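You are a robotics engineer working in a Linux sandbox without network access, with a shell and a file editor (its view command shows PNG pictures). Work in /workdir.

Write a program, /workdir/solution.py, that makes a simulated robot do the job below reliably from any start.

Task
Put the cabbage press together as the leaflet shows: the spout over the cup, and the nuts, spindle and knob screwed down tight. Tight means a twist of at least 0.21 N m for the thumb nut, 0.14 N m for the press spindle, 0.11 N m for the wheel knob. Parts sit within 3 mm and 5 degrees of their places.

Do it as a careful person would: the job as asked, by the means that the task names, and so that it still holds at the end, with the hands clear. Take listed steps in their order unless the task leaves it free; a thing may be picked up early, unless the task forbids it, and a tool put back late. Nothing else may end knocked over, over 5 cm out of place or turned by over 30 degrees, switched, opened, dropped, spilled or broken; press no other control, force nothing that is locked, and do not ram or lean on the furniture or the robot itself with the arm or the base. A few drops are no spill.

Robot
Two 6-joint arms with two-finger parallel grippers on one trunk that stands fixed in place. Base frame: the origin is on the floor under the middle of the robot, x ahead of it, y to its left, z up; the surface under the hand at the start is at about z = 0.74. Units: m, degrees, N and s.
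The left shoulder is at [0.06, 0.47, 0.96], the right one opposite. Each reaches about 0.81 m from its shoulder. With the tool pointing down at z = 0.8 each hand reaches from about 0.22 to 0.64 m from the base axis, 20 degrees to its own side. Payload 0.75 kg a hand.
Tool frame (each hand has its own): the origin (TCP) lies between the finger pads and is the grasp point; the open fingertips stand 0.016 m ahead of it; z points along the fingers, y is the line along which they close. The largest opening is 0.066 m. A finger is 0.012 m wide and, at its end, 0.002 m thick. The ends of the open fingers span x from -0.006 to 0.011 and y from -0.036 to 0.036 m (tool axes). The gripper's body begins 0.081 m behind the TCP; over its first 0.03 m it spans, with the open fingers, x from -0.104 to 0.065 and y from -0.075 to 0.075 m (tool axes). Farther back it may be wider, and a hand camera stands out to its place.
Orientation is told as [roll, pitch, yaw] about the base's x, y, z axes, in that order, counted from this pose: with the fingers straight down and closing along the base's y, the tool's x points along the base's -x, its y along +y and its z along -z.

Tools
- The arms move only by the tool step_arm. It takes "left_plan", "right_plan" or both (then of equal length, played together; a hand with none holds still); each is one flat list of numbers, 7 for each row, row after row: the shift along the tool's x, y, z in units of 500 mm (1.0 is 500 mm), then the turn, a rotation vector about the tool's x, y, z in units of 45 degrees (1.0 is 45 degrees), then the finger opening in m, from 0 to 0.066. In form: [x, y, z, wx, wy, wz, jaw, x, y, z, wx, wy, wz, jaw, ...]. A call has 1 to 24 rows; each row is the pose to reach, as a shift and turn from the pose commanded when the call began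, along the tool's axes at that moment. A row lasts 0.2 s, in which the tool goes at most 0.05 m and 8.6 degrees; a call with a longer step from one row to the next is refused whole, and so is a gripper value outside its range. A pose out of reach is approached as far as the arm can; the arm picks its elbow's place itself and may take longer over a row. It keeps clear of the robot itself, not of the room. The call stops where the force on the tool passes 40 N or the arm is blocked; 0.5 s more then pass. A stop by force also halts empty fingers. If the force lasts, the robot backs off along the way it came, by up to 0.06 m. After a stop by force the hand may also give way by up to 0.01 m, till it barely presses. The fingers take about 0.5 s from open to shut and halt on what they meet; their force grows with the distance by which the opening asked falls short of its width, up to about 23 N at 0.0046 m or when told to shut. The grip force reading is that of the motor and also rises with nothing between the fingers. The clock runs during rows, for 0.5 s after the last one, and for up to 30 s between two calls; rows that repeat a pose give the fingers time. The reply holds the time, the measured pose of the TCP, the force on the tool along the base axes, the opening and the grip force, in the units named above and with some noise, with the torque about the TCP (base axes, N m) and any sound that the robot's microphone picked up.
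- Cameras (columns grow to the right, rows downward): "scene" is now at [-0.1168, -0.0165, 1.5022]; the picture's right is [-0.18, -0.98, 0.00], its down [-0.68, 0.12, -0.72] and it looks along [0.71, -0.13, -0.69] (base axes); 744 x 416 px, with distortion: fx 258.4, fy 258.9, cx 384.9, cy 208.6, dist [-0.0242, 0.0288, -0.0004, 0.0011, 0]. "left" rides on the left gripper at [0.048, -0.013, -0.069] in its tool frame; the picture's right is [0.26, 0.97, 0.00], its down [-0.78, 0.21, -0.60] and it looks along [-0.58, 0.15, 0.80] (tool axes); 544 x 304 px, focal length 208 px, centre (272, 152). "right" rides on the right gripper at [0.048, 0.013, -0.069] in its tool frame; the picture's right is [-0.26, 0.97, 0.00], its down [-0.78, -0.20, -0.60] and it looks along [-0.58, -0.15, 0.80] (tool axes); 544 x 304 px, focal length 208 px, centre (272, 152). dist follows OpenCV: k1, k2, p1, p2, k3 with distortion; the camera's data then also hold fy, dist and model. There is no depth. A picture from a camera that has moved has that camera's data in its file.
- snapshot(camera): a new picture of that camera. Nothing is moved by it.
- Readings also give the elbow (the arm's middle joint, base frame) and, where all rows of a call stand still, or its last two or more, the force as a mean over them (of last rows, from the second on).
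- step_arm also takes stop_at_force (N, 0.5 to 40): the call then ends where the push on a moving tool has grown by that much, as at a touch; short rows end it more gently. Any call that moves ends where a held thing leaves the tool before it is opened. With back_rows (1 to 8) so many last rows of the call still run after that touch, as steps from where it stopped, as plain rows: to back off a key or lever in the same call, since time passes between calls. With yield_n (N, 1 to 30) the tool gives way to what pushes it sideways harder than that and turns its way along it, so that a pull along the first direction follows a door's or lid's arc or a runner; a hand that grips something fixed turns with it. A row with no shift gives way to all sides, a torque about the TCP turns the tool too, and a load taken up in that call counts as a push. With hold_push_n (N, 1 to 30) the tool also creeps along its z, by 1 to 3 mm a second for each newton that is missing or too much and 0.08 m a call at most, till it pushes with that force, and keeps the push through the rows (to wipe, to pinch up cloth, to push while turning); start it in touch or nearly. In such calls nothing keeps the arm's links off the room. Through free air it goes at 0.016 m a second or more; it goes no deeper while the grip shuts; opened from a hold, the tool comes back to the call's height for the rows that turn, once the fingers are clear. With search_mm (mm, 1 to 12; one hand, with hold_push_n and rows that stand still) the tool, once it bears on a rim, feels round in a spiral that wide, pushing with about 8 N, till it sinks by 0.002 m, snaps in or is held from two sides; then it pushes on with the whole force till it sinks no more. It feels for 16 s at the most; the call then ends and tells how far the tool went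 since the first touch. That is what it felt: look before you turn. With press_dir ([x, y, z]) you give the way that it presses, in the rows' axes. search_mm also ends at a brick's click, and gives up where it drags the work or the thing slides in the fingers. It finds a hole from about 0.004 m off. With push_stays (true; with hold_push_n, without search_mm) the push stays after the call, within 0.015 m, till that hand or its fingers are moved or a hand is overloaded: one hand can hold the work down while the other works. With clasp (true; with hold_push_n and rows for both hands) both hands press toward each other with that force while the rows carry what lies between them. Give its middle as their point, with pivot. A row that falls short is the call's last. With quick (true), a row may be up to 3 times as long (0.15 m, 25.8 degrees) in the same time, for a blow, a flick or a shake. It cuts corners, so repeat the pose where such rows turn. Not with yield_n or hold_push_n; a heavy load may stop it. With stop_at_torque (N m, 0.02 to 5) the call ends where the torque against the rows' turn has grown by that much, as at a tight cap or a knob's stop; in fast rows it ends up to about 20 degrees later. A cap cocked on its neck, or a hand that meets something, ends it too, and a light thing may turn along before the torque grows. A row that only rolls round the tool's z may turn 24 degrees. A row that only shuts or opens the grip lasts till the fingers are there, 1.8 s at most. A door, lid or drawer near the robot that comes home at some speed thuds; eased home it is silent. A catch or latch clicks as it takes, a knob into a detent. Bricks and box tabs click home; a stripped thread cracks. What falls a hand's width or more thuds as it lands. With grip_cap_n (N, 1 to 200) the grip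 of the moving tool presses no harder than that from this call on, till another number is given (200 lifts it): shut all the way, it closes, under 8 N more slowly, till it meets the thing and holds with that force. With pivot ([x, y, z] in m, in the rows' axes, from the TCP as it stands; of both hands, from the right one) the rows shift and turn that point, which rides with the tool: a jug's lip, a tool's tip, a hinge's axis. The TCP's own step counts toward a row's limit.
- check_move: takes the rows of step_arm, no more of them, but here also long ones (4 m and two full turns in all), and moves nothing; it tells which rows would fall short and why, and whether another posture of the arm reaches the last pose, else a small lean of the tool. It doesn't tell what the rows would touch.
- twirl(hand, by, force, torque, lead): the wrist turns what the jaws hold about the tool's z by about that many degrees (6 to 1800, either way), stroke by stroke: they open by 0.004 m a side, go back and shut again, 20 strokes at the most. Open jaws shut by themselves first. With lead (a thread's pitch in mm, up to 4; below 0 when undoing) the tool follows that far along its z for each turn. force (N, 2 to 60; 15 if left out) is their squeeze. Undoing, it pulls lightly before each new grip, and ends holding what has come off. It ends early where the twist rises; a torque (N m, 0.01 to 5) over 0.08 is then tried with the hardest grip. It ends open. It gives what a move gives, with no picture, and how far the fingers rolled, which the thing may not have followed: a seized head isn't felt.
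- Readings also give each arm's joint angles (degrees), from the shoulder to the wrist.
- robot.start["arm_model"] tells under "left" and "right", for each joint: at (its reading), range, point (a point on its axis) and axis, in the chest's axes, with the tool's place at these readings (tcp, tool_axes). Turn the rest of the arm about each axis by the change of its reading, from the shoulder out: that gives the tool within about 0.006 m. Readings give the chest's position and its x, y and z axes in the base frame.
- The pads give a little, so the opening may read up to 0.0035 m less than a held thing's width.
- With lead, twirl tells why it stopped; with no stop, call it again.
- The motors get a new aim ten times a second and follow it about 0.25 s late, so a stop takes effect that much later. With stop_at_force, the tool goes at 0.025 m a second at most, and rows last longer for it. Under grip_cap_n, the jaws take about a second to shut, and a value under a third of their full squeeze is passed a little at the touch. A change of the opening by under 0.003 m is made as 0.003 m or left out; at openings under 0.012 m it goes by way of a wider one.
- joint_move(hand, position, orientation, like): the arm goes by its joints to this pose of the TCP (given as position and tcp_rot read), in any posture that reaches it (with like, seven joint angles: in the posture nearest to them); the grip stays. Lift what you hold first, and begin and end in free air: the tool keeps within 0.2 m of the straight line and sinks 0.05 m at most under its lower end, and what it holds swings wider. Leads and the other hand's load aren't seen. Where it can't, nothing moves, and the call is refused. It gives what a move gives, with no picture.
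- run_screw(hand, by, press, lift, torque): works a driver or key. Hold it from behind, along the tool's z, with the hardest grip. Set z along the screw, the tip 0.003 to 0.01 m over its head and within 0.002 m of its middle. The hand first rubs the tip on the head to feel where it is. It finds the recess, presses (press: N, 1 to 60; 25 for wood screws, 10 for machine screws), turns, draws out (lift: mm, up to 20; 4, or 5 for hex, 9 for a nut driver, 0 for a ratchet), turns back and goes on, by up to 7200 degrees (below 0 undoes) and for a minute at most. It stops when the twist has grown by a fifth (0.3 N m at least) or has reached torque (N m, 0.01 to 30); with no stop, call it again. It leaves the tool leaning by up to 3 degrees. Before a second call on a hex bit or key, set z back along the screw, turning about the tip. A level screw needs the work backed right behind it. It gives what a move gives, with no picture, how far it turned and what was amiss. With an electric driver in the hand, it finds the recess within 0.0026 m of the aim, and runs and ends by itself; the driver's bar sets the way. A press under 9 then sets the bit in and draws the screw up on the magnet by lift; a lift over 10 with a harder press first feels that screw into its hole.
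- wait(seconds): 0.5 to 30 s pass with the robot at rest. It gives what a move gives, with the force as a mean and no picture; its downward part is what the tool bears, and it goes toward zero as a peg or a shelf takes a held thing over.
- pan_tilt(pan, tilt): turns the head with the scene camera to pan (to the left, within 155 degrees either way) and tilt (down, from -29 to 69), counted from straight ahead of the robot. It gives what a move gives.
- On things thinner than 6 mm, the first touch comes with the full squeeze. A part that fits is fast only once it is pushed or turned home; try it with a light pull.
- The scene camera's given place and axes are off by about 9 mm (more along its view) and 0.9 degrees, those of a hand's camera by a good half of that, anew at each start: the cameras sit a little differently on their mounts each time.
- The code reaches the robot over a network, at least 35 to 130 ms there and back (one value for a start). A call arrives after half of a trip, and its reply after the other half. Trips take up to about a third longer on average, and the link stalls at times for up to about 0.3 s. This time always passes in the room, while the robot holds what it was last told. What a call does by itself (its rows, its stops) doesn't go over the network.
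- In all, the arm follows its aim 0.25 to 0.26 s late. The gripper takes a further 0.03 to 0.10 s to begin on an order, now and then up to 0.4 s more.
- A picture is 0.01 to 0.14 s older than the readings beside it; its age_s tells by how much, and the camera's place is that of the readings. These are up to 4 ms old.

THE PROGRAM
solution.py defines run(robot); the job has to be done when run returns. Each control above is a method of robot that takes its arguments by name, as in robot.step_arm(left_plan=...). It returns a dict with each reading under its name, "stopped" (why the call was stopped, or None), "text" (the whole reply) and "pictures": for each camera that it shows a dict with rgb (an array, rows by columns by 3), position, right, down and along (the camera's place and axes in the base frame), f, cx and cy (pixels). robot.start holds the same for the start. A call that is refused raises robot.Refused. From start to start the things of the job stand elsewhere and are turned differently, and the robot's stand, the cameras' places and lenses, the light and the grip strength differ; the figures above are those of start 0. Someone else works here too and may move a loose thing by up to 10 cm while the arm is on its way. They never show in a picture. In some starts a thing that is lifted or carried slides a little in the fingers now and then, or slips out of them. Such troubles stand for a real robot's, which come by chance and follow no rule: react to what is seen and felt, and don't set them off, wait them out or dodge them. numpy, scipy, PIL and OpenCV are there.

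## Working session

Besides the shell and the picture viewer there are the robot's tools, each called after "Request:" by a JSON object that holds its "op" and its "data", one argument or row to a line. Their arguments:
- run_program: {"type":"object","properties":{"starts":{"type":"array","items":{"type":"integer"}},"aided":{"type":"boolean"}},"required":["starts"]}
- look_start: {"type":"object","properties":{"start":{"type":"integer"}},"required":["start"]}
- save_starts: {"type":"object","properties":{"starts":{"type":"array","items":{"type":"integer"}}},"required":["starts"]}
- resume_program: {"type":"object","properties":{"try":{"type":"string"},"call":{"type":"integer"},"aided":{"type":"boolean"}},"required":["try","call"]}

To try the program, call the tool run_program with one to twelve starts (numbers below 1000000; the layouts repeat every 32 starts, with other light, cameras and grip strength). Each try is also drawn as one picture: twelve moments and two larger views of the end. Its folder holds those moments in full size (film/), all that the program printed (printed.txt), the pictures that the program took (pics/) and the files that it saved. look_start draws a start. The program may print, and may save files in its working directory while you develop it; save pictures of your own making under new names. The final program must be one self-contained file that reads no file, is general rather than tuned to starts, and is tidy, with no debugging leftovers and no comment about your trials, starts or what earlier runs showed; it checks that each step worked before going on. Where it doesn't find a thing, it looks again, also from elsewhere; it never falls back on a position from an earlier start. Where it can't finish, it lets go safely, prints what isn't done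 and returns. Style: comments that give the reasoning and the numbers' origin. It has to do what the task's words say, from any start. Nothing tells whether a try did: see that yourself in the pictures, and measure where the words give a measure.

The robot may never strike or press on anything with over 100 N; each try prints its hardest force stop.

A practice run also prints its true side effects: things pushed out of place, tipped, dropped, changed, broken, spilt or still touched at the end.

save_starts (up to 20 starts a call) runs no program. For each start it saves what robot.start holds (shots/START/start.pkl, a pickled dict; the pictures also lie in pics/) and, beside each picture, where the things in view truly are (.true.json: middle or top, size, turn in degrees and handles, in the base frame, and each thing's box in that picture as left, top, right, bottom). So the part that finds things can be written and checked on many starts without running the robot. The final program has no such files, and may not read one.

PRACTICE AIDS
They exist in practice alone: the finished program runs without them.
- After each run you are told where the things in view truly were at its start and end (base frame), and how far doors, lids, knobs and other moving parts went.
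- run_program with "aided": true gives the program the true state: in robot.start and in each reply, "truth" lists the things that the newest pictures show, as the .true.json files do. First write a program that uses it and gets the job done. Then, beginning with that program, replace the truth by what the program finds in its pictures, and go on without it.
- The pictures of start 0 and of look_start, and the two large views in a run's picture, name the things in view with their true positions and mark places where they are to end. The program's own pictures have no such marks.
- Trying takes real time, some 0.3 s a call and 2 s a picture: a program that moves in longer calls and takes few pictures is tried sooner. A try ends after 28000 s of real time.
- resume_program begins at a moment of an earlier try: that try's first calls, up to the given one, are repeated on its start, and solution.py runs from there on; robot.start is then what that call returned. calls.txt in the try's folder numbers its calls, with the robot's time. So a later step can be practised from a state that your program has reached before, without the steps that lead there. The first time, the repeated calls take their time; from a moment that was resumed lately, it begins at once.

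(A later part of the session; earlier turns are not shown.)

```bash
cd /workdir; cat src/m_search.py
```

```text
from k_screws import *

# ----------------------------------------------------------------------------
# Finding things. The scene camera sees the whole kit but only at 4 mm a pixel, so it gives leads;
# a part counts as found once the hands' cameras have seen it from near, and from two sides.
# ----------------------------------------------------------------------------

Lead = namedtuple('Lead', 'score name pose')
ON_BOARD = {'sleeve left': (-60, 0, 11.3), 'sleeve right': (-5, 0, 11.3), 'spindle': (55, 0, 1)}     # pegs and socket, in mm
# Large things first: what they cover is then ruled out for the small ones.
SEARCH_ORDER = ('board', 'basket', 'pan', 'beam', 'plunger', 'wheel', 'sleeve left', 'sleeve right',
                'cup', 'knob', 'spindle', 'nut left', 'nut right')
BRASS = ('spindle', 'nut left', 'nut right')         # from afar these look alike
CELL = 0.1                               # within a square this wide a part looks the same but for a shift
SURE_FIT, FAIR_FIT = 0.62, 0.5           # a near view of a part mostly fits better than the first, a look-alike worse


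def rests(kind):
    """The poses at the origin in which a part may lie, as far as they look different."""
    yaws = dict(base=range(-30, 31, 10), leaflet=range(-12, 13, 4), beam=range(0, 180, 10), board=range(0, 360, 10),
                spindle=range(0, 360, 20), sleeve=range(0, 180, 10)).get(kind, [0])
    rest = dict(spindle=pose((-0.047, 0, TABLE + 0.01), about(1, 85 * DEG)),
                sleeve=pose((-0.06, 0, TABLE + 0.01), ALONG_X)).get(kind, standing(0, 0))
    return [pose(axes=about(2, yaw * DEG)) @ rest for yaw in yaws]


def middle_of(name, T):
    return carry(T, MIDDLE[kind_of(name)])


def squares(low, high):
    return [(x, y, 0) for x in np.arange(low[0], high[0], CELL) + CELL / 2 for y in np.arange(low[1], high[1], CELL) + CELL / 2]


class Search:
    def __init__(self, arms, eyes):
        self.arms, self.eyes, self.world = arms, eyes, arms.world
        self.area = (0.25, -0.3), (0.75, 0.4)            # at first, all that both arms might reach
        self.seen_once, self.looks = {}, 0               # the line of sight to each part that only one picture has shown
        self.right_way_round = 0                         # by how many edges the spindle fits better than end for end

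    def scan(self, camera, picture, name, spots, width=CELL, poses=None):
        """Where the picture looks most like a part, within squares round some spots: leads, the best first."""
        world, kind, eye = self.world, kind_of(name), self.world.at(camera + ' camera')
        poses, leads = rests(kind) if poses is None else poses, []
        fingers = world.solids(camera) if camera in HANDS else ()
        for spot in spots:
            # Edges are blurred by as much as the steps between the trial poses move them.
            pixel = size(eye[:3, 3] - spot - TABLE * EZ) / picture.focal[0]
            blur = 2 ** int(np.clip(np.rint(np.log2((7 if BOUND[kind] > 0.08 and len(poses) > 1 else 3.5) * MM / pixel)), 0, 2))
            steps = np.arange(-width / 2, width / 2, pixel * (0.8 * blur + 0.4))
            shifts = np.stack(np.meshgrid(steps, steps, 0), -1).reshape(-1, 3)
            for T in (shifted(T, spot) for T in poses):
                edges = Edges(picture, eye, world.solids(name, T), fingers, 3 * blur)
                if len(edges) >= 8:
                    at = edges.at + np.einsum('eij,tj->tei', edges.motion(eye, T[:3, 3])[..., :3], shifts)
                    colours = edges.colours(at) ** 0.7
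                    likely = np.argsort(-colours)[:len(shifts) if len(poses) == 1 else 80]
                    scores = colours[likely] * edges.support(at[likely], blur) * min(1, len(edges) / 15)
                    leads += [Lead(scores[k], name, shifted(T, shifts[likely[k]])) for k in np.argsort(-scores)[:10]]
        distinct = []
        for lead in sorted(leads, key=lambda lead: -lead.score):
            if len(distinct) < 10 and all(np.abs(lead.pose - other.pose)[:3].max(0) @ (0, 0, 0.02, 1) > 0.02
                                          or lead.pose[:3, 0] @ other.pose[:3, 0] < 0 for other in distinct):
                distinct.append(lead)
        return [lead for lead in distinct if lead.score > 0.1 and self.vacant(lead.name, lead.pose)]

    def vacant(self, name, T):
        """Whether no other thing is known to fill the place of a part at that pose."""
        others = standing_parts(self.world, name, 'board' if name in ON_BOARD and lean_of(T) < 20 * DEG else None)
        skin = moved(T, SKIN[kind_of(name)] * [1, 1, 1, 0])
        return np.mean(Room(self.world, None, others, floor=False).gaps(skin[:, None]) < 1 * MM) < 0.16

    def shown(self, camera, picture, name, T):
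        """The share of a part at that pose that is in the picture and not hidden by other things."""
        eye, skin = self.world.at(camera + ' camera'), SKIN[kind_of(name)]
        points = carry(T, skin[::1 + len(skin) // 60, :3])
        depth = first_hits(self.world.scenery(camera + ' camera', name), eye[:3, 3], unit(points - eye[:3, 3]))[0]
        free = depth > np.linalg.norm(points - eye[:3, 3], axis=1) - 0.012
        return np.mean(free & picture.inside(picture.pixels(carry(inverse(eye), points))))

    def sight(self, camera, name):
        return middle_of(name, self.world.at(name)) - self.world.at(camera + ' camera')[:3, 3]

    def spun(self, camera, picture, name, T):
        """A round part's pose with the yaw at which its spout or spokes show best."""
        def support(T):
            solids, first = self.world.solids(name, T), DETAIL[name]
            edges = Edges(picture, self.world.at(camera + ' camera'), solids[first:], solids[:first], 2)
            return edges.support(edges.at, 1) * len(edges) / (len(edges) + 8) if len(edges) else 0
        return max((T @ pose(axes=about(2, yaw * DEG)) for yaw in np.arange(0, 360 if name == 'pan' else 120, 2)), key=support)

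    def check_ends(self, camera, picture):
        """A lying spindle's collar matches either way round, so all views of it together decide which end is which."""
        T, collar, fits = self.world.at('spindle'), pose(HOLDS['spindle'][0].height * MM * EZ), []
        for way in (T, T @ collar @ pose(axes=about(0, np.pi)) @ inverse(collar)):
            swing = passed_on(way @ collar, way)
            fits.append(Fit(self.world, camera + ' camera', picture, 'spindle', Guess(swing @ doubt(1, 5) @ swing.T, step_between(T, way))).run())
        self.right_way_round += (fits[0].quality - fits[1].quality) * min(fit.count for fit in fits)
        note('        ENDS', round(self.right_way_round, 1))  #dev
        if self.right_way_round < 0 and lean_of(T) > 20 * DEG:
            fits[1].absorb()
            self.right_way_round *= -1

    def prove(self, camera, picture, name, poses):
        """Fit a part from each of these poses; if the best fit is good, the part is taken to be there."""
        world, kind, trials = self.world, kind_of(name), []

        def fit_from(T):
            askew = name == 'spindle' and lean_of(T) > 20 * DEG          # it may rock, or lie on another part
            world.add(name, T, doubt(np.array([4, 4, 3 if askew else 0.3]), np.array([7, 7, 7] if askew else [0.2, 0.2, 4])))
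            return Fit(world, camera + ' camera', picture, name).run()

        for T in poses:
            fit = fit_from(T)
            if fit.count and kind in ('pan', 'wheel'):
                fit = fit_from(self.spun(camera, picture, name, fit.result()))
            if fit.count and fit.colours() > 0.12 and self.vacant(name, fit.result()):
                trials.append((min(fit.quality, 0.2 + fit.detail()), fit))
                note(f'        prove {name}: q={fit.quality:.2f} d={trials[-1][0]:.2f} c={fit.colours():.2f} n={fit.count}', middle_of(name, fit.result()), round(yaw_of(fit.result()) / DEG))  #dev
        worth, fit = max(trials, key=lambda trial: trial[0], default=(0, None))
        if worth < (SURE_FIT if camera in HANDS and self.looks < 20 else FAIR_FIT):
            return False
        fit_from(fit.expected)
        fit.absorb()
        world.lost.discard(name)
        if name == 'spindle':
            self.right_way_round = 0
            self.check_ends(camera, picture)
        if camera in HANDS:
            self.seen_once[name] = unit(self.sight(camera, name))
        return True

    def leads(self, camera, picture, name):
        """The best leads to a part in one picture. Sleeves are sought off the board only once that is found."""
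        eye, sleeve = inverse(self.world.at(camera + ' camera')), kind_of(name) == 'sleeve'
        spots = [spot for spot in squares(*self.area) if picture.inside(picture.pixels(carry(eye, spot + TABLE * EZ)), -15)]
        if sleeve and ('board' in self.world.lost or self.looks < 12):
            return []
        leads = self.scan(camera, picture, name, spots) + (self.scan(camera, picture, name, spots, poses=[standing(0, 0)]) if sleeve else [])
        leads = [lead for lead in leads if self.shown(camera, picture, name, lead.pose) > 0.25]
        return sorted(leads, key=lambda lead: -lead.score)[:3 if name in BRASS else 2]

    def follow(self, camera, picture, lead):
        """Search the picture closely round a lead."""
        upright = lean_of(lead.pose) < 20 * DEG and kind_of(lead.name) == 'sleeve'
        spot = middle_of(lead.name, lead.pose) if lead.name in ON_BOARD else lead.pose[:3, 3]
        for name in BRASS if lead.name in BRASS else [lead.name]:
            if name in self.world.lost:
                near = self.scan(camera, picture, name, [spot * [1, 1, 0]], 0.08 if name == 'beam' else 0.04, [standing(0, 0)] if upright else None)
                self.prove(camera, picture, name, [lead.pose for lead in near[:3]])

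    def board_leads(self):
        """The board's pegs and its socket, for the lost parts that belong there."""
        world = self.world
        return [Lead(1, name, world.at('board') @ pose(np.multiply(ON_BOARD[spot], MM)))
                for name in ON_BOARD if name in world.lost and 'board' not in world.lost
                for spot in ON_BOARD if kind_of(spot) == kind_of(name)]

    def visit(self, point, aside=0.0):
        """A near picture of a point, by the hand that gets there best: (hand, picture), or None.

        The first looks come from above or, for a second view, from that far aside; later ones from anywhere.
        """
        self.looks += 1
        for hand in sorted(HANDS, key=lambda hand: range_to(hand, point)):
            slant, heading = (35, heading_to(hand, point) + aside) if aside else (15, None)
            if self.looks > 16:
                slant, heading = self.world.random.uniform((10, -np.pi), (40, np.pi))
            if self.eyes.face(hand, point, 0.26, slant * DEG, heading):
                return hand, self.eyes.picture(hand)
        return None

    def confirm(self, camera, picture, wanted=None):
        """Fit the known parts. One that was seen only once is confirmed by a view from another side, or lost again."""
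        for name in standing_parts(self.world, 'leaflet'):
            quality, sight = self.eyes.fit(camera, picture, name), self.sight(camera, name)
            if name == 'spindle' and quality and self.world.parents[name] is None:
                self.check_ends(camera, picture)
            if name in self.seen_once and (name == wanted or unit(sight) @ self.seen_once[name] < np.cos(20 * DEG)):
                plain = size(sight) < 0.4 and self.shown(camera, picture, name, self.world.at(name)) > 0.7
                if plain and not quality:
                    note('   REFUTED', name)  #dev
                    self.world.lost.add(name)
                if name == wanted or plain and not 0 < (quality or 0) < FAIR_FIT:
                    del self.seen_once[name]

    def find(self, overview):
        """Find all lost parts: by the leads, and when those run out by looking over the table square by square."""
        world, (low, high) = self.world, self.area
        self.looks, self.seen_once, board_looks = 0, {}, 0
        leads = [lead for name in SEARCH_ORDER if name in world.lost for lead in self.leads('scene', overview, name)]
        rounds = [np.array((x, y, TABLE)) for _ in range(2) for x in np.linspace(low[0] + 0.08, high[0] - 0.08, 3)
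                  for y in np.linspace(low[1] + 0.08, high[1] - 0.08, 5)]
        while world.lost or self.seen_once:
            due = [lead for lead in leads if lead.name in world.lost and self.vacant(lead.name, lead.pose)]
            note('LEADS', [(lead.name, round(float(lead.score), 2), *lead.pose[:2, 3].round(2).tolist()) for lead in due], world.lost, list(self.seen_once))  #dev
            target = wanted = None
            if self.looks > 80 or not (due or rounds or self.seen_once):
                missing = ', the '.join(sorted(world.lost))
                world.lost.update(name for name in loose_parts(world) if name != 'leaflet')          # one may have been taken for another
                raise Trouble(f'not found: the {missing}')
            if self.board_leads() and board_looks < 2 and not due:
                board_looks += 1
                view = self.visit(world.at('board')[:3, 3] + 0.05 * EZ, (-1) ** board_looks * 50 * DEG)
            elif due:
                target = due[0]
                leads = [lead for lead in leads if lead is not target]
                view = self.visit(middle_of(target.name, target.pose))
            elif self.seen_once:
                wanted = next(iter(self.seen_once))
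                view = self.visit(middle_of(wanted, world.at(wanted)), (-1) ** self.looks * 50 * DEG)
            else:
                view = self.visit(rounds.pop(0))
            if view is None:
                self.seen_once.pop(wanted, None)
                continue
            self.confirm(*view, wanted)
            for lead in due:
                if lead.name in world.lost and self.vacant(lead.name, lead.pose) and (lead is target or self.shown(*view, lead.name, lead.pose) > 0.9):
                    self.follow(*view, lead)
            for lead in self.board_leads():
                if lead.name in world.lost and self.vacant(lead.name, lead.pose) and self.shown(*view, lead.name, lead.pose) > 0.6:
                    self.prove(*view, lead.name, [lead.pose])
            for name in SEARCH_ORDER:
                if name in world.lost and not any(lead.name == name for lead in due if lead is not target):
                    for lead in self.leads(*view, name):
                        if lead.score > 0.25 and name in world.lost:
                            self.follow(*view, lead)
                            if not target or size(middle_of(name, lead.pose) - middle_of(target.name, target.pose)) > 0.02:
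                                leads.append(lead)

    def overview(self):
        """The scene camera's picture, with both arms out of its way."""
        for hand in HANDS:
            self.arms.travel(hand, PARK[hand])
        return self.eyes.picture('scene')

    def spot_large(self, overview, name, low, high):
        """Find a thing that is large enough for the scene camera alone."""
        self.world.lost.add(name)
        return self.prove('scene', overview, name, [lead.pose for lead in self.scan('scene', overview, name, squares(low, high))[:3]])

    def find_fingers(self, hand):
        """A hand's own fingers tell how its camera is mounted.

        One picture can be matched in two ways, about 8 mm apart; pictures at several openings cannot.
        """
        fits = []
        for opening in (0.04, 0.015, WIDE):
            self.arms.grip(hand, opening)
            fits.append(Fit(self.world, hand + ' camera', self.eyes.picture(hand), hand))
        steps = {tuple(np.rint(step[:3] / (3 * MM))): step for step in (fit.run().step for fit in fits * 5)}
        best = max(steps.values(), key=lambda step: sum(fit.refine(step).quality for fit in fits))
        note('   FINGERS', hand, [((step[:3] / MM).round().tolist(), round(sum(fit.refine(step).quality for fit in fits), 2)) for step in steps.values()])  #dev
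        max((fit.refine(best) for fit in fits), key=lambda fit: fit.quality).absorb()

    def calibrate(self, hand):
        """Views of the base from all round tell an arm's joint offsets."""
        middle, seen = self.world.at('base')[:3, 3] + 0.05 * EZ, []
        for far, slant, aside in ((0.33, 35, 0), (0.27, 45, -45), (0.27, 45, 45), (0.22, 25, 0), (0.25, 60, 0)):
            if self.eyes.face(hand, middle, far, slant * DEG, heading_to(hand, middle) + aside * DEG):
                if not seen:
                    self.find_fingers(hand)
                seen.append('base' in self.eyes.look(hand, 'base', hand))
        if sum(seen) < 3:
            raise Trouble(f'the {hand} camera does not find the base')

    def front_edge(self, overview):
        """The x of the table's near edge, or of what hides it: the first line across that is an edge nearly all along."""
        base, eye = self.world.at('base')[:3, 3], inverse(self.world.at('scene camera'))
        xs, ys = np.arange(base[0] - 0.125, PLATFORM.high[0], -2 * MM), base[1] + np.linspace(-0.3, 0.3, 60)
        colours = overview.sample(overview.pixels(carry(eye, np.stack(np.meshgrid(xs, ys, TABLE, indexing='ij'), -1)[:, :, 0])))
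        steps = np.percentile(np.linalg.norm(colours[3:] - colours[:-3], axis=-1) / (colours[:-3].mean(-1) + 0.1), 30, axis=1)
        return xs[np.argmax(np.r_[steps, np.inf] > 0.2) + 2]

    def survey(self):
        """Find the whole kit; returns the x of the table's near edge."""
        world, arms = self.world, self.arms
        world.lost.update(SEARCH_ORDER)
        for hand in HANDS:
            arms.glide(hand, shifted(world.at(hand), max(PARK[hand][2, 3] - world.at(hand)[2, 3], 0.01) * EZ), 0.03, free=True)
        for pan, tilt in ((0, 50), (-10, 45), (10, 55)):
            arms.call('pan_tilt', pan=pan, tilt=tilt)
            overview = self.overview()
            world.add('scene camera', overview.told, doubt(9, 0.9))
            if self.spot_large(overview, 'base', *self.area):
                break
        else:
            raise Trouble('not found: the base')
        x, y = world.at('base')[:2, 3]
        if not self.spot_large(overview, 'leaflet', (x + 0.08, y - 0.2), (x + 0.3, y + 0.2)):
            world.forget('leaflet')
        for hand in HANDS:
            self.calibrate(hand)
        front = self.front_edge(overview)
        self.area = (front, y - 0.44), (min(x + 0.28, 0.78), y + 0.47)
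        self.find(overview)
        for kind in ('nut', 'sleeve'):
            if world.at(kind + ' left')[1, 3] < world.at(kind + ' right')[1, 3]:
                world.swap(kind + ' left', kind + ' right')
        note_survey(world, front)  #dev
        return front

    def update(self):
        """After a trouble: see where the press stands, and find what is no longer where it was."""
        world, overview = self.world, self.overview()
        x, y = world.at('base')[:2, 3]
        if not self.eyes.fit('scene', overview, 'base') and not self.spot_large(overview, 'base', (x - 0.15, y - 0.15), (x + 0.15, y + 0.15)):
            world.add('base', standing(x, y), doubt(np.array([10, 10, 0.3]), np.array([0.2, 0.2, 4])))
            world.lost.discard('base')
            raise Trouble('not found: the base')
        for name in loose_parts(world):
            if name != 'leaflet' and self.eyes.fit('scene', overview, name) == 0 and self.shown('scene', overview, name, world.at(name)) > 0.8:
                world.lost.add(name)
        self.find(overview)
```

```bash
cd /workdir; cat src/n_job.py src/k_screws.py
```

```text
from m_search import *

# ----------------------------------------------------------------------------
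# The job.
# ----------------------------------------------------------------------------

WATCHED = ('sleeve', 'beam', 'spindle')  # the hand that holds these cannot see their guides well
PATIENCE, MOST_STEPS = 4, 70             # troubles in a row, and steps in all, before the job is given up


class Job:
    def __init__(self, robot):
        self.robot, self.world = robot, World(robot.start)
        self.arms = Arms(robot, self.world)
        self.eyes = Eyes(self.arms)
        self.search, self.bench = Search(self.arms, self.eyes), None
        self.todo, self.loose = list(SEATS), None        # loose: a screw that is on but not yet tight
        self.troubles, self.shaken = 0, False

    def seated(self, name):
        """Whether a part sits on its seat within what the task allows; a screw may be anywhere on its thread."""
        T, seat = inverse(self.world.at('base')) @ self.world.at(name), SEATS[name]
        off, length = T[:3, 3] / MM - seat.place, THREADS.get(kind_of(name), Thread(0, 0, 0)).length
        turned = min(abs(wrap(yaw_of(T) - yaw * DEG)) for yaw in seat.yaws) if seat.yaws else 0
        note('   SEATED?', name, off.round(1), round(lean_of(T) / DEG, 1), round(turned / DEG, 1))  #dev
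        return size(off[:2]) < 2.7 and -3 - length < off[2] < 3 and lean_of(T) < 4.5 * DEG and turned < 4 * DEG

    def inspect(self, name, cameras=()):
        """Whether the part is seen to sit right: by the cameras as they stand, else from two more sides."""
        seen = [name in self.eyes.look_at_press(camera, name) for camera in cameras]
        for hand in sorted(HANDS, key=lambda hand: range_to(hand, self.world.at(name)[:3, 3])):
            if any(seen) and self.seated(name):
                break
            if self.eyes.face(hand, middle_of(name, self.world.at(name)), 0.2, 35 * DEG):
                seen.append(name in self.eyes.look_at_press(hand, name))
        truth_of(kind_of(name))  #dev
        if not any(seen):
            self.world.drop(name)
        return any(seen) and self.seated(name)

    def accept(self, name):
        """The part is in: from now on it goes with the press."""
        world = self.world
        world.attach(name, 'base')
        seat = pose(carry(world.at('base'), np.multiply(SEATS[name].place, MM)), about(2, yaw_of(world.at(name))))
        ways = [0, 1, 3, 4] + [2] * (kind_of(name) not in THREADS)
        world.assume(name, 'base', seat, np.eye(6)[ways], np.array([0.7 * MM, 0.7 * MM, 0.5 * MM, 0.5 * DEG, 0.5 * DEG])[ways])
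        self.todo.remove(name)
        self.loose, self.troubles = name if kind_of(name) in THREADS else None, 0

    def rise(self, name):
        """How far a part must go straight up to come free."""
        T = inverse(self.world.at('base')) @ self.world.at(name)
        on_guide = size(T[:2, 3] / MM - SEATS[name].place[:2]) < 15
        return max(LIFT, on_guide * ((SEATS[name].place[2] + SEATS[name].entry) * MM + HOVER - T[2, 3]))

    def slide(self, goal, ways):
        before = self.world.at('base')
        try:
            Sliding(self.arms, self.eyes, goal, ways).run()
        finally:
            if size((self.world.at('base') - before)[:2, 3]) > 0.02:         # part of the way is progress, too
                self.troubles = 0

    def act(self, action):
        what, name, how = action
        note('ACTION', what, name, (how.hand, round(how.cost, 1), how.goal[:3, 3], 'tilt', round(np.degrees(np.arccos(-(how.goal @ how.grip)[2, 2])))) if what != 'slide' else how[0][:3, 3], 't', S['t'])  #dev
        if what == 'slide':
            return self.slide(*how)
        carrying = Carrying(self.arms, self.eyes, name, how.hand)
        carrying.take(how, self.rise(name))
        if what == 'relay':
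            self.bench.relays[name] += 1
            return carrying.lay_down(Stop(self.world, name, how.goal))
        carrying.build_in(watched=kind_of(name) in WATCHED or self.troubles > 0)
        if not self.inspect(name, carrying.cameras):
            raise Trouble(f'the {name} does not sit right')
        self.accept(name)

    def away(self):
        return size((self.world.at('base') - self.bench.home)[:2, 3]) > NEAR_HOME + 5 * MM

    def clear_hand(self, hand):
        """Lay down what the hand holds; else open it and draw it back."""
        world, arms, name = self.world, self.arms, self.world.held(hand)
        arms.relax(hand)
        if name:
            carrying, bases = Carrying(arms, self.eyes, name, hand), [world.at('base'), self.bench.home]
            if world.at(name)[2, 3] < TABLE + 0.22:
                carrying.check(arms.glide(hand, shifted(world.at(hand), self.rise(name) * EZ)), 'lifting')
            self.eyes.look(hand, name)
            stop = self.bench.aside_stop(name, bases)
            if best_goal(stop, hand) is None:            # it cannot be set upright, so it goes down as it hangs
                balls, T = arms.cloud(hand), world.at(name)
                height = T[2, 3] - (balls[:, 2] - balls[:, 3]).min() + TABLE + PRESS + 1 * MM
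                stop = self.bench.aside_stop(name, bases, pose(height * EZ, T[:3, :3]))
            carrying.lay_down(stop)
        elif world.at(hand)[2, 3] < PARK[hand][2, 3] - 0.05:
            if arms.jaw[hand] == 0:
                arms.grip(hand, world.opening[hand] + AIR)
            arms.glide(hand, backed_off(world.at(hand), 0.06))

    def regroup(self):
        """After a trouble: free the hands and see how things lie."""
        for hand in sorted(HANDS, key=lambda hand: bool(self.world.held(hand))):
            self.clear_hand(hand)
        if self.bench:
            self.search.update()
        if self.loose and not self.inspect(self.loose):
            self.world.attach(self.loose, None)
            self.todo, self.loose = [self.loose] + self.todo, None
            self.search.update()
        self.shaken = False

    def survey(self):
        self.bench, self.troubles = Bench(self.world, self.search.survey()), 0

    def build(self):
        if self.loose:
            Screwing(self.arms, self.eyes, self.loose).run()
            self.loose, self.troubles = None, 0
            return
        action = self.bench.next_action(self.todo)
        if action is None:
            raise Trouble(f'no way was found to put the {self.todo[0]} in')
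        self.act(action)

    def take_back(self):
        action = self.bench.way_home(self.todo)
        if action is None:
            raise Trouble('no way was found to slide the press back')
        self.act(action)

    def attempt(self, step):
        try:
            step()
        except (Trouble, self.robot.Refused) as trouble:
            print(f'Trouble: {trouble}.')
            note('TROUBLE', trouble); truth_of('')  #dev
            self.troubles, self.shaken = self.troubles + 1, True

    def persist(self, step, needed):
        """Repeat a step while it is needed."""
        for _ in range(MOST_STEPS):
            if self.troubles > PATIENCE or not (self.shaken or needed()):
                break
            checkpoint(self, f'{self.todo[:1]} {self.loose}')  #dev
            self.attempt(self.regroup if self.shaken else step)

    def astray(self):
        """A last look from both sides: the parts of the press that should show there and do not."""
        built, seen = [name for name in SEATS if name not in self.todo], {}
        for hand in HANDS:
            if self.eyes.face(hand, self.world.at('base')[:3, 3] + 0.1 * EZ, 0.28, 50 * DEG):
                picture = self.eyes.picture(hand)
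                for name in ['base'] + built:
                    seen.setdefault(name, []).append(self.eyes.fit(hand, picture, name))
        return [name for name in built if seen.get(name) == [0, 0]]

    def finish(self):
        if self.bench and not self.shaken:
            for name in self.astray():
                print(f'Not done: the {name} is no longer seen in its place.')
        truth_of('')  #dev
        for hand in HANDS:
            self.arms.travel(hand, PARK[hand])

    def run(self):
        self.persist(self.survey, lambda: self.bench is None)
        if self.bench:
            self.persist(self.build, lambda: self.todo or self.loose)
            self.troubles = min(self.troubles, PATIENCE - 1)     # a half-built press is taken back as well
            self.persist(self.take_back, self.away)
        self.attempt(self.finish)
        undone = [f'the {self.loose} is not tight'] * bool(self.loose) + [f'the {name} is not in' for name in self.todo]
        if self.bench and self.away():
            undone.append('the press is not back in its place')
        print('Not done: ' + '; '.join(undone) + '.' if undone else 'All parts are in and screwed down.')
        note('END', undone, 't', S['t'])  #dev


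def run(robot):
    Job(robot).run()
from j_skills import *

# ----------------------------------------------------------------------------
# Screwing down, by strokes of the wrist's roll with the fingers upright on the part's axis.
# ----------------------------------------------------------------------------

# Pitch and length of each thread in mm, from the parts' descent, and the task's twist in N m.
Thread = namedtuple('Thread', 'pitch length tight')
THREADS = dict(nut=Thread(1.25, 7, 0.21), spindle=Thread(6, 30, 0.14), knob=Thread(1.25, 7.5, 0.11))
STROKE = 158 * DEG                       # to either side of the roll's middle


def upright(hand, point, roll=0.0):
    """The pose with the fingers straight down at a point and the wrist's roll at that angle."""
    return pose(point, aimed(heading_to(hand, point), 0, roll))


def rolled(T, angle, pitch=0.0):
    """The rows that roll the tool from a pose, 23.5 degrees at a time, and follow a thread."""
    count = int(np.ceil(abs(angle) / (23.5 * DEG)))
    return [T @ pose(EZ * pitch * MM * part / (2 * np.pi), about(2, part)) for part in angle * np.arange(1, count + 1) / count]


class Screwing:
    """One part being screwed down by one hand."""

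    def __init__(self, arms, eyes, name):
        self.arms, self.eyes, self.world, self.name = arms, eyes, arms.world, name
        self.thread, self.hold = THREADS[kind_of(name)], HOLDS[kind_of(name)][0]
        self.seat = pose((SEATS[name].place - self.thread.length * EZ) * MM)
        self.hand = min(HANDS, key=lambda hand: range_to(hand, self.world.at(name)[:3, 3]))
        self.width = self.hold.width * MM
        self.frictions = [0.14]          # what the roll reads while it turns freely, in N m
        self.wary = 0                    # short steps still to be made after a stop by torque

    def twist(self):
        return self.arms.reading[self.hand + '_moment'][2] - np.median(self.frictions)

    def roll(self):
        return self.world.joints[self.hand][5]

    def to_go(self):
        return (self.world.at(self.name) - self.world.at('base') @ self.seat)[2, 3]

    def grip_pose(self):
        """Over the thread's axis, with the wrist wound back and the fingertips clear of what the part comes down on."""
        place = (self.world.at('base') @ self.seat)[:3, 3] + EZ * max(self.to_go() + (self.hold.height + self.hold.ahead) * MM, 21 * MM)
        return upright(self.hand, place, self.world.offsets[self.hand][5] - STROKE)

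    def turn_by(self, angle, press, **options):
        """Roll the wrist; True if the rising twist stopped it."""
        arms, hand, before = self.arms, self.hand, self.roll()
        start = arms.aim[hand] @ pose(press * EZ)
        stopped = arms.play({hand: [start] * (press > 0) + rolled(start, angle, self.thread.pitch)}, **options)
        note('   ROLL', round(angle / DEG), 'at', round(self.roll() / DEG), 'M', arms.reading[hand + '_moment'][2], round(self.twist(), 2), (stopped or '')[:60])  #dev
        if stopped and 'torque' not in stopped:
            raise Trouble(f'turning the {self.name}: {stopped}')
        sunk = (self.roll() - before) / (2 * np.pi) * self.thread.pitch
        self.world.loosen(self.name, doubt(np.array([0, 0, 0.4 * sunk]), 0), -sunk * MM * np.eye(6)[2])
        return bool(stopped)

    def stroke(self):
        """Grip and turn as far as the wrist goes; True once the part is tight."""
        arms, hand = self.arms, self.hand
        wanted = 1.6 * self.thread.tight + 0.06      # friction grows with the load, and the reading scatters
        arms.settle(hand, self.grip_pose(), across=1.5 * MM, upward=2 * MM, tries=3)
        arms.grip(hand, 0)
        if abs(self.world.opening[hand] - self.width) > 4 * MM:
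            raise Trouble(f'the grip on the {self.name} is {self.world.opening[hand] / MM:.0f} mm wide')
        press, twist, loaded = 2 * MM, 0, []     # a slight push keeps the part on its thread
        while self.roll() < STROKE - 2 * DEG:
            # A stop by torque may fail to come, and fingers that slip for long walk off the part. So the last
            # millimetres go in short steps, as do those after such a stop, with a reading at rest after each.
            free, room = (self.to_go() / MM - 1.5) / self.thread.pitch * 2 * np.pi, STROKE - self.roll()
            if free > 30 * DEG and twist < 0.07 and self.wary <= 0:
                self.wary = 3 * self.turn_by(min(free, room), press, stop_at_torque=0.05)
                press = 0
                if self.wary:
                    continue
            else:
                step = 20 if twist < 0.07 and self.wary < 3 else np.clip((wanted - twist) / 0.02, 3, 8)
                self.turn_by(min(step * DEG, room), press)
                self.wary -= 1
            press, twist = 0, self.twist()
            if abs(twist) < 0.07:
                self.frictions.append(arms.reading[hand + '_moment'][2])
            loaded = loaded + [twist] if twist > 0.07 or loaded and max(loaded) > 0.2 else []
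            if twist >= wanted:
                return True
            if len(loaded) >= 10 or loaded and twist < max(loaded) - 0.12:       # the fingers slip
                return max(loaded) >= self.thread.tight + 0.06
        return False

    def run(self):
        arms, world, hand = self.arms, self.world, self.hand
        arms.travel(OTHER[hand], PARK[OTHER[hand]])          # the camera's bracket sweeps a wide circle
        arms.jaw[hand] = self.width + 17 * MM
        arms.travel(hand, shifted(self.grip_pose(), 0.03 * EZ))
        for _ in range(int(self.thread.length / self.thread.pitch * np.pi / STROKE) + 5):
            self.eyes.look(hand, 'base', 'beam', self.name)
            note('   LEFT', self.name, round(self.to_go() / MM, 1)); truth_of(kind_of(self.name))  #dev
            tight = self.stroke()
            arms.grip(hand, self.width + 17 * MM)
            arms.regain_aim(hand)
            if tight:
                break
            back = -STROKE - self.roll()
            over = arms.straight(hand, self.grip_pose() @ pose(axes=about(2, -back)), 0.02)
            if arms.play({hand: over + rolled(over[-1], back)}):
                raise Trouble(f'the {hand} wrist was stopped while it wound back')
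        arms.glide(hand, shifted(world.at(hand), 0.04 * EZ), free=True)
        if not tight:
            raise Trouble(f'the {self.name} did not get tight')
```

```bash
cd /workdir; cat src/j_skills.py src/i_eyes.py
```

```text
from i_eyes import *

# ----------------------------------------------------------------------------
# Taking parts up and putting them in their places.
# ----------------------------------------------------------------------------

PRESS = 5 * MM                           # overtravel that makes the soft arm bear on a thing with about 3 N


class Carrying:
    """One part on its way in one hand."""

    def __init__(self, arms, eyes, name, hand):
        self.arms, self.eyes, self.world, self.name, self.hand = arms, eyes, arms.world, name, hand
        self.cameras, self.parent, self.target = [hand], None, None

    def check(self, stopped, doing):
        if stopped:
            raise Trouble(f'{doing} the {self.name}: {stopped}')

    def take(self, move, rise):
        """Grip the part and lift it straight up."""
        arms, world, name, hand = self.arms, self.world, self.name, self.hand
        arms.jaw[hand] = min(move.width + AIR, WIDE)
        arms.travel(hand, backed_off(world.at(name) @ move.grip))
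        for distance in (0.02, 0):
            if not self.eyes.look(hand, name):
                world.lost.add(name)
                raise Trouble(f'the {name} is not where it was')
            arms.settle(hand, backed_off(world.at(name) @ move.grip, distance), across=1.5 * MM, tries=2 if distance else 4)
        self.eyes.look(hand, name)
        arms.grip(hand, 0)
        if abs(world.opening[hand] - move.width + 1 * MM) > 3.5 * MM:
            world.lost.add(name)
            raise Trouble(f'the grip on the {name} is {world.opening[hand] / MM:.0f} mm wide')
        world.attach(name, hand)
        world.loosen(name, world.play(name, (0.7, 2, 0.7), (1, 1.5, 1)))
        self.check(arms.glide(hand, shifted(world.at(hand), rise * EZ)), 'lifting')
        self.eyes.look(hand, name)
        note('   in hand', (step_between(inverse(move.grip), world.poses[name]) / ([MM] * 3 + [DEG] * 3)).round(1))  #dev

    def foot(self):
        return self.world.poses[self.name][:3, 3]

    def goal(self):
        return self.world.at(self.parent) @ self.target

    def miss(self):
        """Where the part's foot is, seen from its goal."""
        return self.world.at(self.name)[:3, 3] - self.goal()[:3, 3]

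    def tool_for(self, height):
        return shifted(self.goal(), height * EZ) @ inverse(self.world.poses[self.name])

    def look(self):
        for camera in self.cameras:
            self.eyes.look_at_press(camera, self.name) if self.parent else self.eyes.look(camera, self.name)
        note('   AT', self.name, (self.miss() / MM).round(1), 'lean', (self.world.at(self.name)[:2, 2] / DEG).round(1)); truth_of(kind_of(self.name))  #dev

    def arrive(self, stop, parent):
        """Carry the part to above the stop's best pose for it."""
        world, goal = self.world, best_goal(stop, self.hand)
        if goal is None:
            raise Trouble(f'the {self.name} lies badly in the hand')
        self.parent, self.target = parent, inverse(world.at(parent)) @ goal
        self.arms.travel(self.hand, self.tool_for(stop.rise))
        world.loosen(self.name, world.play(self.name, (0.3, 0.1, 0.3), (0.7, 0.7, 0.3)))

    def call_watcher(self, height):
        """The other hand's camera comes to see the guide from the side."""
        if len(self.cameras) == 1 and self.eyes.face(OTHER[self.hand], self.goal()[:3, 3] + height * EZ, 0.2, 55 * DEG):
            self.cameras.append(OTHER[self.hand])

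    def line_up(self, height):
        """Bring the part over its guide, by what the cameras see."""
        for above, across in ((12 * MM, 2 * MM), (5 * MM, 1 * MM)):
            self.look()
            if self.miss()[2] > height + above - 4 * MM or above < 6 * MM:
                self.arms.settle(self.hand, self.tool_for(height + above), self.foot(), across, upward=3 * MM)

    def bear_down(self, height, within, guided=False):
        """Lower the part to that height, and wiggle it while it is held up. True if it got there."""
        arms = self.arms
        self.check(arms.dip(self.hand, self.foot(), self.miss()[2] - height + PRESS), 'lowering')
        for radius in (2.5, 4, 6) if guided else (1.2, 2.2, 3.2):
            note('   DOWN', self.name, (self.miss() / MM).round(1), 'wanted', round(height / MM, 1))  #dev
            if self.miss()[2] < height + within:
                break
            self.check(arms.wiggle(self.hand, self.foot(), self.goal()[:3, 3], radius * MM, PRESS + 1 * MM, guided), 'wiggling')
        self.world.loosen(self.name, self.world.play(self.name, (0.5, 0.1, 0.5), (0.5, 1, 0.3)))
        self.look()
        return self.miss()[2] < height + within

    def enter(self, entry):
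        """Get the part into the guide that begins that far over its goal."""
        depth = min(entry, 4 * MM)
        for _ in range(4):
            self.line_up(entry)
            if self.bear_down(entry - depth, 2 * MM) and size(self.miss()[:2]) < (2.5 if depth else 1.5) * MM:
                return
            self.check(self.arms.dip(self.hand, self.foot(), -0.008), 'lifting')
            self.call_watcher(entry)
        raise Trouble(f'the {self.name} does not go in')

    def sink(self):
        """Lower the part along its guide, by stretches short enough that a jam stays gentle."""
        for _ in range(9):
            left = self.miss()[2]
            if left < 10 * MM:
                break
            wanted = max(left - 0.035, 5 * MM)
            self.check(self.arms.glide(self.hand, self.tool_for(wanted), 0.008), 'lowering')
            if self.miss()[2] > wanted + 8 * MM:
                self.bear_down(self.miss()[2] - 4 * MM, 1.5 * MM, guided=True)
        if self.miss()[2] > 2 * MM and not self.bear_down(0, 3 * MM) and self.miss()[2] > 8 * MM:
            raise Trouble(f'the {self.name} does not go all the way down')

    def release(self):
        arms, world, hand = self.arms, self.world, self.hand
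        arms.relax(hand)                 # a push that is left would jerk the opening fingers
        world.attach(self.name, None)
        arms.grip(hand, world.opening[hand] + AIR + 1 * MM)
        world.loosen(self.name, doubt(1, 1.5))
        self.check(arms.glide(hand, backed_off(world.at(hand))), 'leaving')

    def build_in(self, watched):
        """Put the part on its seat in the press."""
        world, name, entry = self.world, self.name, SEATS[self.name].entry * MM
        self.arrive(seat_stop(world, name), 'base')
        if watched:
            self.call_watcher(entry)
        self.enter(entry)
        self.sink()
        self.release()
        if entry > 8 * MM:               # a long guide holds the part on its axis, however it has turned in the fingers
            world.loosen(name, doubt(np.array([3, 3, 1]), 3))
            upright = pose(self.goal()[:3, 3], about(2, yaw_of(world.at(name))))
            world.assume(name, 'base', upright, np.eye(6)[[0, 1, 3, 4]], (1 * MM, 1 * MM, 1 * DEG, 1 * DEG))

    def lay_down(self, stop):
        """Put the part on the table."""
        self.arrive(stop, None)
        self.look()
        self.arms.settle(self.hand, self.tool_for(8 * MM), self.foot(), across=4 * MM, upward=3 * MM, tries=2)
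        self.check(self.arms.glide(self.hand, self.tool_for(-PRESS), 0.004), 'lowering')
        self.release()
        self.world.assume(self.name, None, self.goal(), np.eye(6)[2:5], (0.3 * MM, 0.3 * DEG, 0.3 * DEG))
        self.look()


class Sliding:
    """The press on its way to another place, with a hand on each rod; ways are the hands' poses along it."""

    def __init__(self, arms, eyes, goal, ways):
        self.arms, self.eyes, self.world, self.goal, self.ways = arms, eyes, arms.world, goal, ways
        self.start, self.held = self.world.at('base'), {}        # held: where each hand is, from the foot of its rod

    def take_hold(self):
        arms, world = self.arms, self.world
        for hand in HANDS:
            arms.jaw[hand] = POST_OPENING
            arms.travel(hand, self.ways[hand][0] @ pose(-BACK_OFF * EZ))
            if not self.eyes.look_at_press(hand):
                raise Trouble('the press is not where it was')
        planned, self.start = self.start, world.at('base')
        for hand in HANDS:
            grip = shifted(self.ways[hand][0], post_of(hand, self.start) - post_of(hand, planned))
            arms.settle(hand, grip, across=2.5 * MM, upward=5 * MM, tries=2)
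        self.set_jaws(0)
        self.held = {hand: world.at(hand)[:3, 3] - post_of(hand, self.start) for hand in HANDS}

    def set_jaws(self, opening):
        self.arms.jaw = dict.fromkeys(HANDS, opening)
        self.arms.play({hand: [self.arms.aim[hand]] for hand in HANDS})

    def pull(self):
        """The force for each hand. As read from the arms' bend, the bare base takes 12.5 N a hand, and each part
        0.4 of its weight more. Once the nuts hold all together, the hands also bear some of the weight."""
        built = [kind_of(name) for name in self.world.parts() if self.world.parents[name] == 'base']
        lift = 5 * (built.count('nut') == 2)
        drag = 12.5 + 3.6 * sum(WEIGHT.get(kind, 0) for kind in built) - 0.8 * lift
        return 0.9 * drag * unit((self.goal - self.start)[:3, 3] * [1, 1, 0]) + lift * EZ

    def pose_at(self, hand, share):
        """Where the hand is after that share of the way."""
        way = self.ways[hand]
        post = post_of(hand, nudged(self.start, share * step_between(self.start, self.goal)))
        return pose(post + self.held[hand], nudged(way[0], share * step_between(way[0], way[-1]))[:3, :3])

    def haul(self):
        """Go by stretches of 25 mm at most. What a hand lags behind after one is added to its commands for the next."""
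        count, trims = int(np.ceil(size((self.goal - self.start)[:2, 3]) / 0.025)), np.zeros((2, 3))
        for stretch in range(1, count + 4):
            goals = [self.pose_at(hand, min(stretch / count, 1)) for hand in HANDS]
            stopped = self.arms.haul({hand: shifted(T, trim) for hand, T, trim in zip(HANDS, goals, trims)}, self.pull())
            misses = np.array([(T - self.world.at(hand))[:3, 3] * [1, 1, 0] for hand, T in zip(HANDS, goals)])
            note('   SLID', stretch, count, (misses[:, :2] / MM).round(1).tolist())  #dev
            if stopped or min(self.world.opening.values()) < 3.5 * MM:
                raise Trouble(f'sliding the press: {stopped or "a hand has lost its rod"}')
            if stretch < count:
                misses[:, 1] = misses[:, 1].mean()               # the rods' distance cannot change
                trims += np.clip(0.6 * misses, -0.015, 0.015)
            elif size(misses.mean(0)) > 4 * MM:                  # turning it on the spot would take too much force
                trims += np.clip(1.2 * misses.mean(0), -0.012, 0.012)
            else:
                break

    def let_go(self):
        arms, world = self.arms, self.world
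        arms.relax(*HANDS)
        left, right = (world.at(hand)[:3, 3] - self.held[hand] for hand in HANDS)
        now = standing(*(left + right)[:2] / 2, np.arctan2(*(left - right)[1::-1]) - np.pi / 2)
        world.loosen('base', doubt(np.array([5, 5, 0]), np.array([0, 0, 2.5])), step_between(self.start, now) * [1, 1, 0, 0, 0, 1])
        self.set_jaws(POST_OPENING)
        for hand in HANDS:
            arms.glide(hand, world.at(hand) @ pose(-BACK_OFF * EZ))

    def run(self):
        self.take_hold()
        try:
            if min(self.world.opening.values()) < 3.5 * MM:
                raise Trouble('a hand has missed its rod')
            self.haul()
        finally:
            self.let_go()
        if not [name for hand in HANDS for name in self.eyes.look_at_press(hand)]:
            raise Trouble('the press is not where the hands left it')
from h_arms import *

# ----------------------------------------------------------------------------
# Looking.
# ----------------------------------------------------------------------------

GOOD_FIT = 0.36                          # a fit counts from this share of matched edges on


def white_balance(rgb):
    """Gains that make the table grey; it is the commonest bright colour."""
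    colours = rgb[::2, ::2].reshape(-1, 3) / 255
    light = colours.mean(1)
    bright = colours[(light > np.percentile(light, 55)) & (light < 0.96)]
    off = np.linalg.norm(tint_of(bright) - np.median(tint_of(bright), 0), axis=1)
    table = np.median(bright[off <= np.median(off)], 0)
    return table.mean() / table


class Eyes:
    def __init__(self, arms):
        self.arms, self.world, self.balance = arms, arms.world, {}

    def picture(self, camera):
        reply = self.arms.robot.snapshot(camera=camera)
        shot = reply['pictures'][camera]
        note_picture(self.world, camera, reply)  #dev
        if camera not in self.balance:
            self.balance[camera] = white_balance(shot['rgb'])
        return Picture(shot, self.balance[camera])

    def fit(self, camera, picture, name):
        """Fit one thing to a picture: the fit's quality if it is there, 0 if not, None if it is out of sight.

        A part may have slid in the fingers or been pushed, so other guesses are tried, too. They must fit clearly better.
        """
        world = self.world
        fit = Fit(world, camera + ' camera', picture, name).run()
        if name not in HANDS and world.parents[name] != 'base' and (fit.quality < GOOD_FIT + 0.15 or world.parents[name]):
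            others = [Fit(world, camera + ' camera', picture, name, guess).run() for guess in world.guesses(name)]
            wide = max(others, key=lambda other: other.quality * (other.count > 0.7 * fit.count) - 3 * size(other.guess.step))
            if wide.quality > max(1.15 * fit.quality + 0.03, GOOD_FIT) and wide.count > max(0.7 * fit.count, 30):
                note_fit(fit, False)  #dev
                fit = wide
        found = fit.quality * (fit.quality > GOOD_FIT) if fit.count else None
        note_fit(fit, found)  #dev
        if found:
            fit.absorb()
        return found

    def look(self, camera, *names):
        """Take a picture and fit the named things; returns those that were found."""
        picture = self.picture(camera)
        return [name for name in names if self.fit(camera, picture, name)]

    def look_at_press(self, camera, *names):
        """The same for the press as far as it stands, and the named things."""
        built = [name for name in self.world.parts() if self.world.parents[name] == 'base' and name not in names]
        return self.look(camera, 'base', *built[::-1], *names)

    def sees(self, hand, T, point):
        """Whether nothing but the thing at the point itself lies on the line of sight from that tool pose."""
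        eye = (T @ self.world.poses[hand + ' camera'])[:3, 3]
        balls = np.c_[np.linspace(eye, point + 0.045 * unit(eye - point), 25), np.zeros(25)]
        other = arm_cloud(OTHER[hand], self.world.posture(OTHER[hand]), self.world.opening[OTHER[hand]])
        return Room(self.world, hand, other=other, floor=False).gaps(balls) > 2 * MM

    def face(self, hand, point, far, slant, heading=None):
        """Bring a hand's camera to where it sees a point. False if there is no such place."""
        room = Room(self.world, hand, other=self.arms.cloud(OTHER[hand]))
        for T in viewpoints(self.world, hand, point, far, slant, heading)[:400]:
            if room.around(T, self.arms.jaw[hand], self.arms.load(hand)) > 0.025 and self.sees(hand, T, point):
                self.arms.travel(hand, T)
                return True
        return False
```

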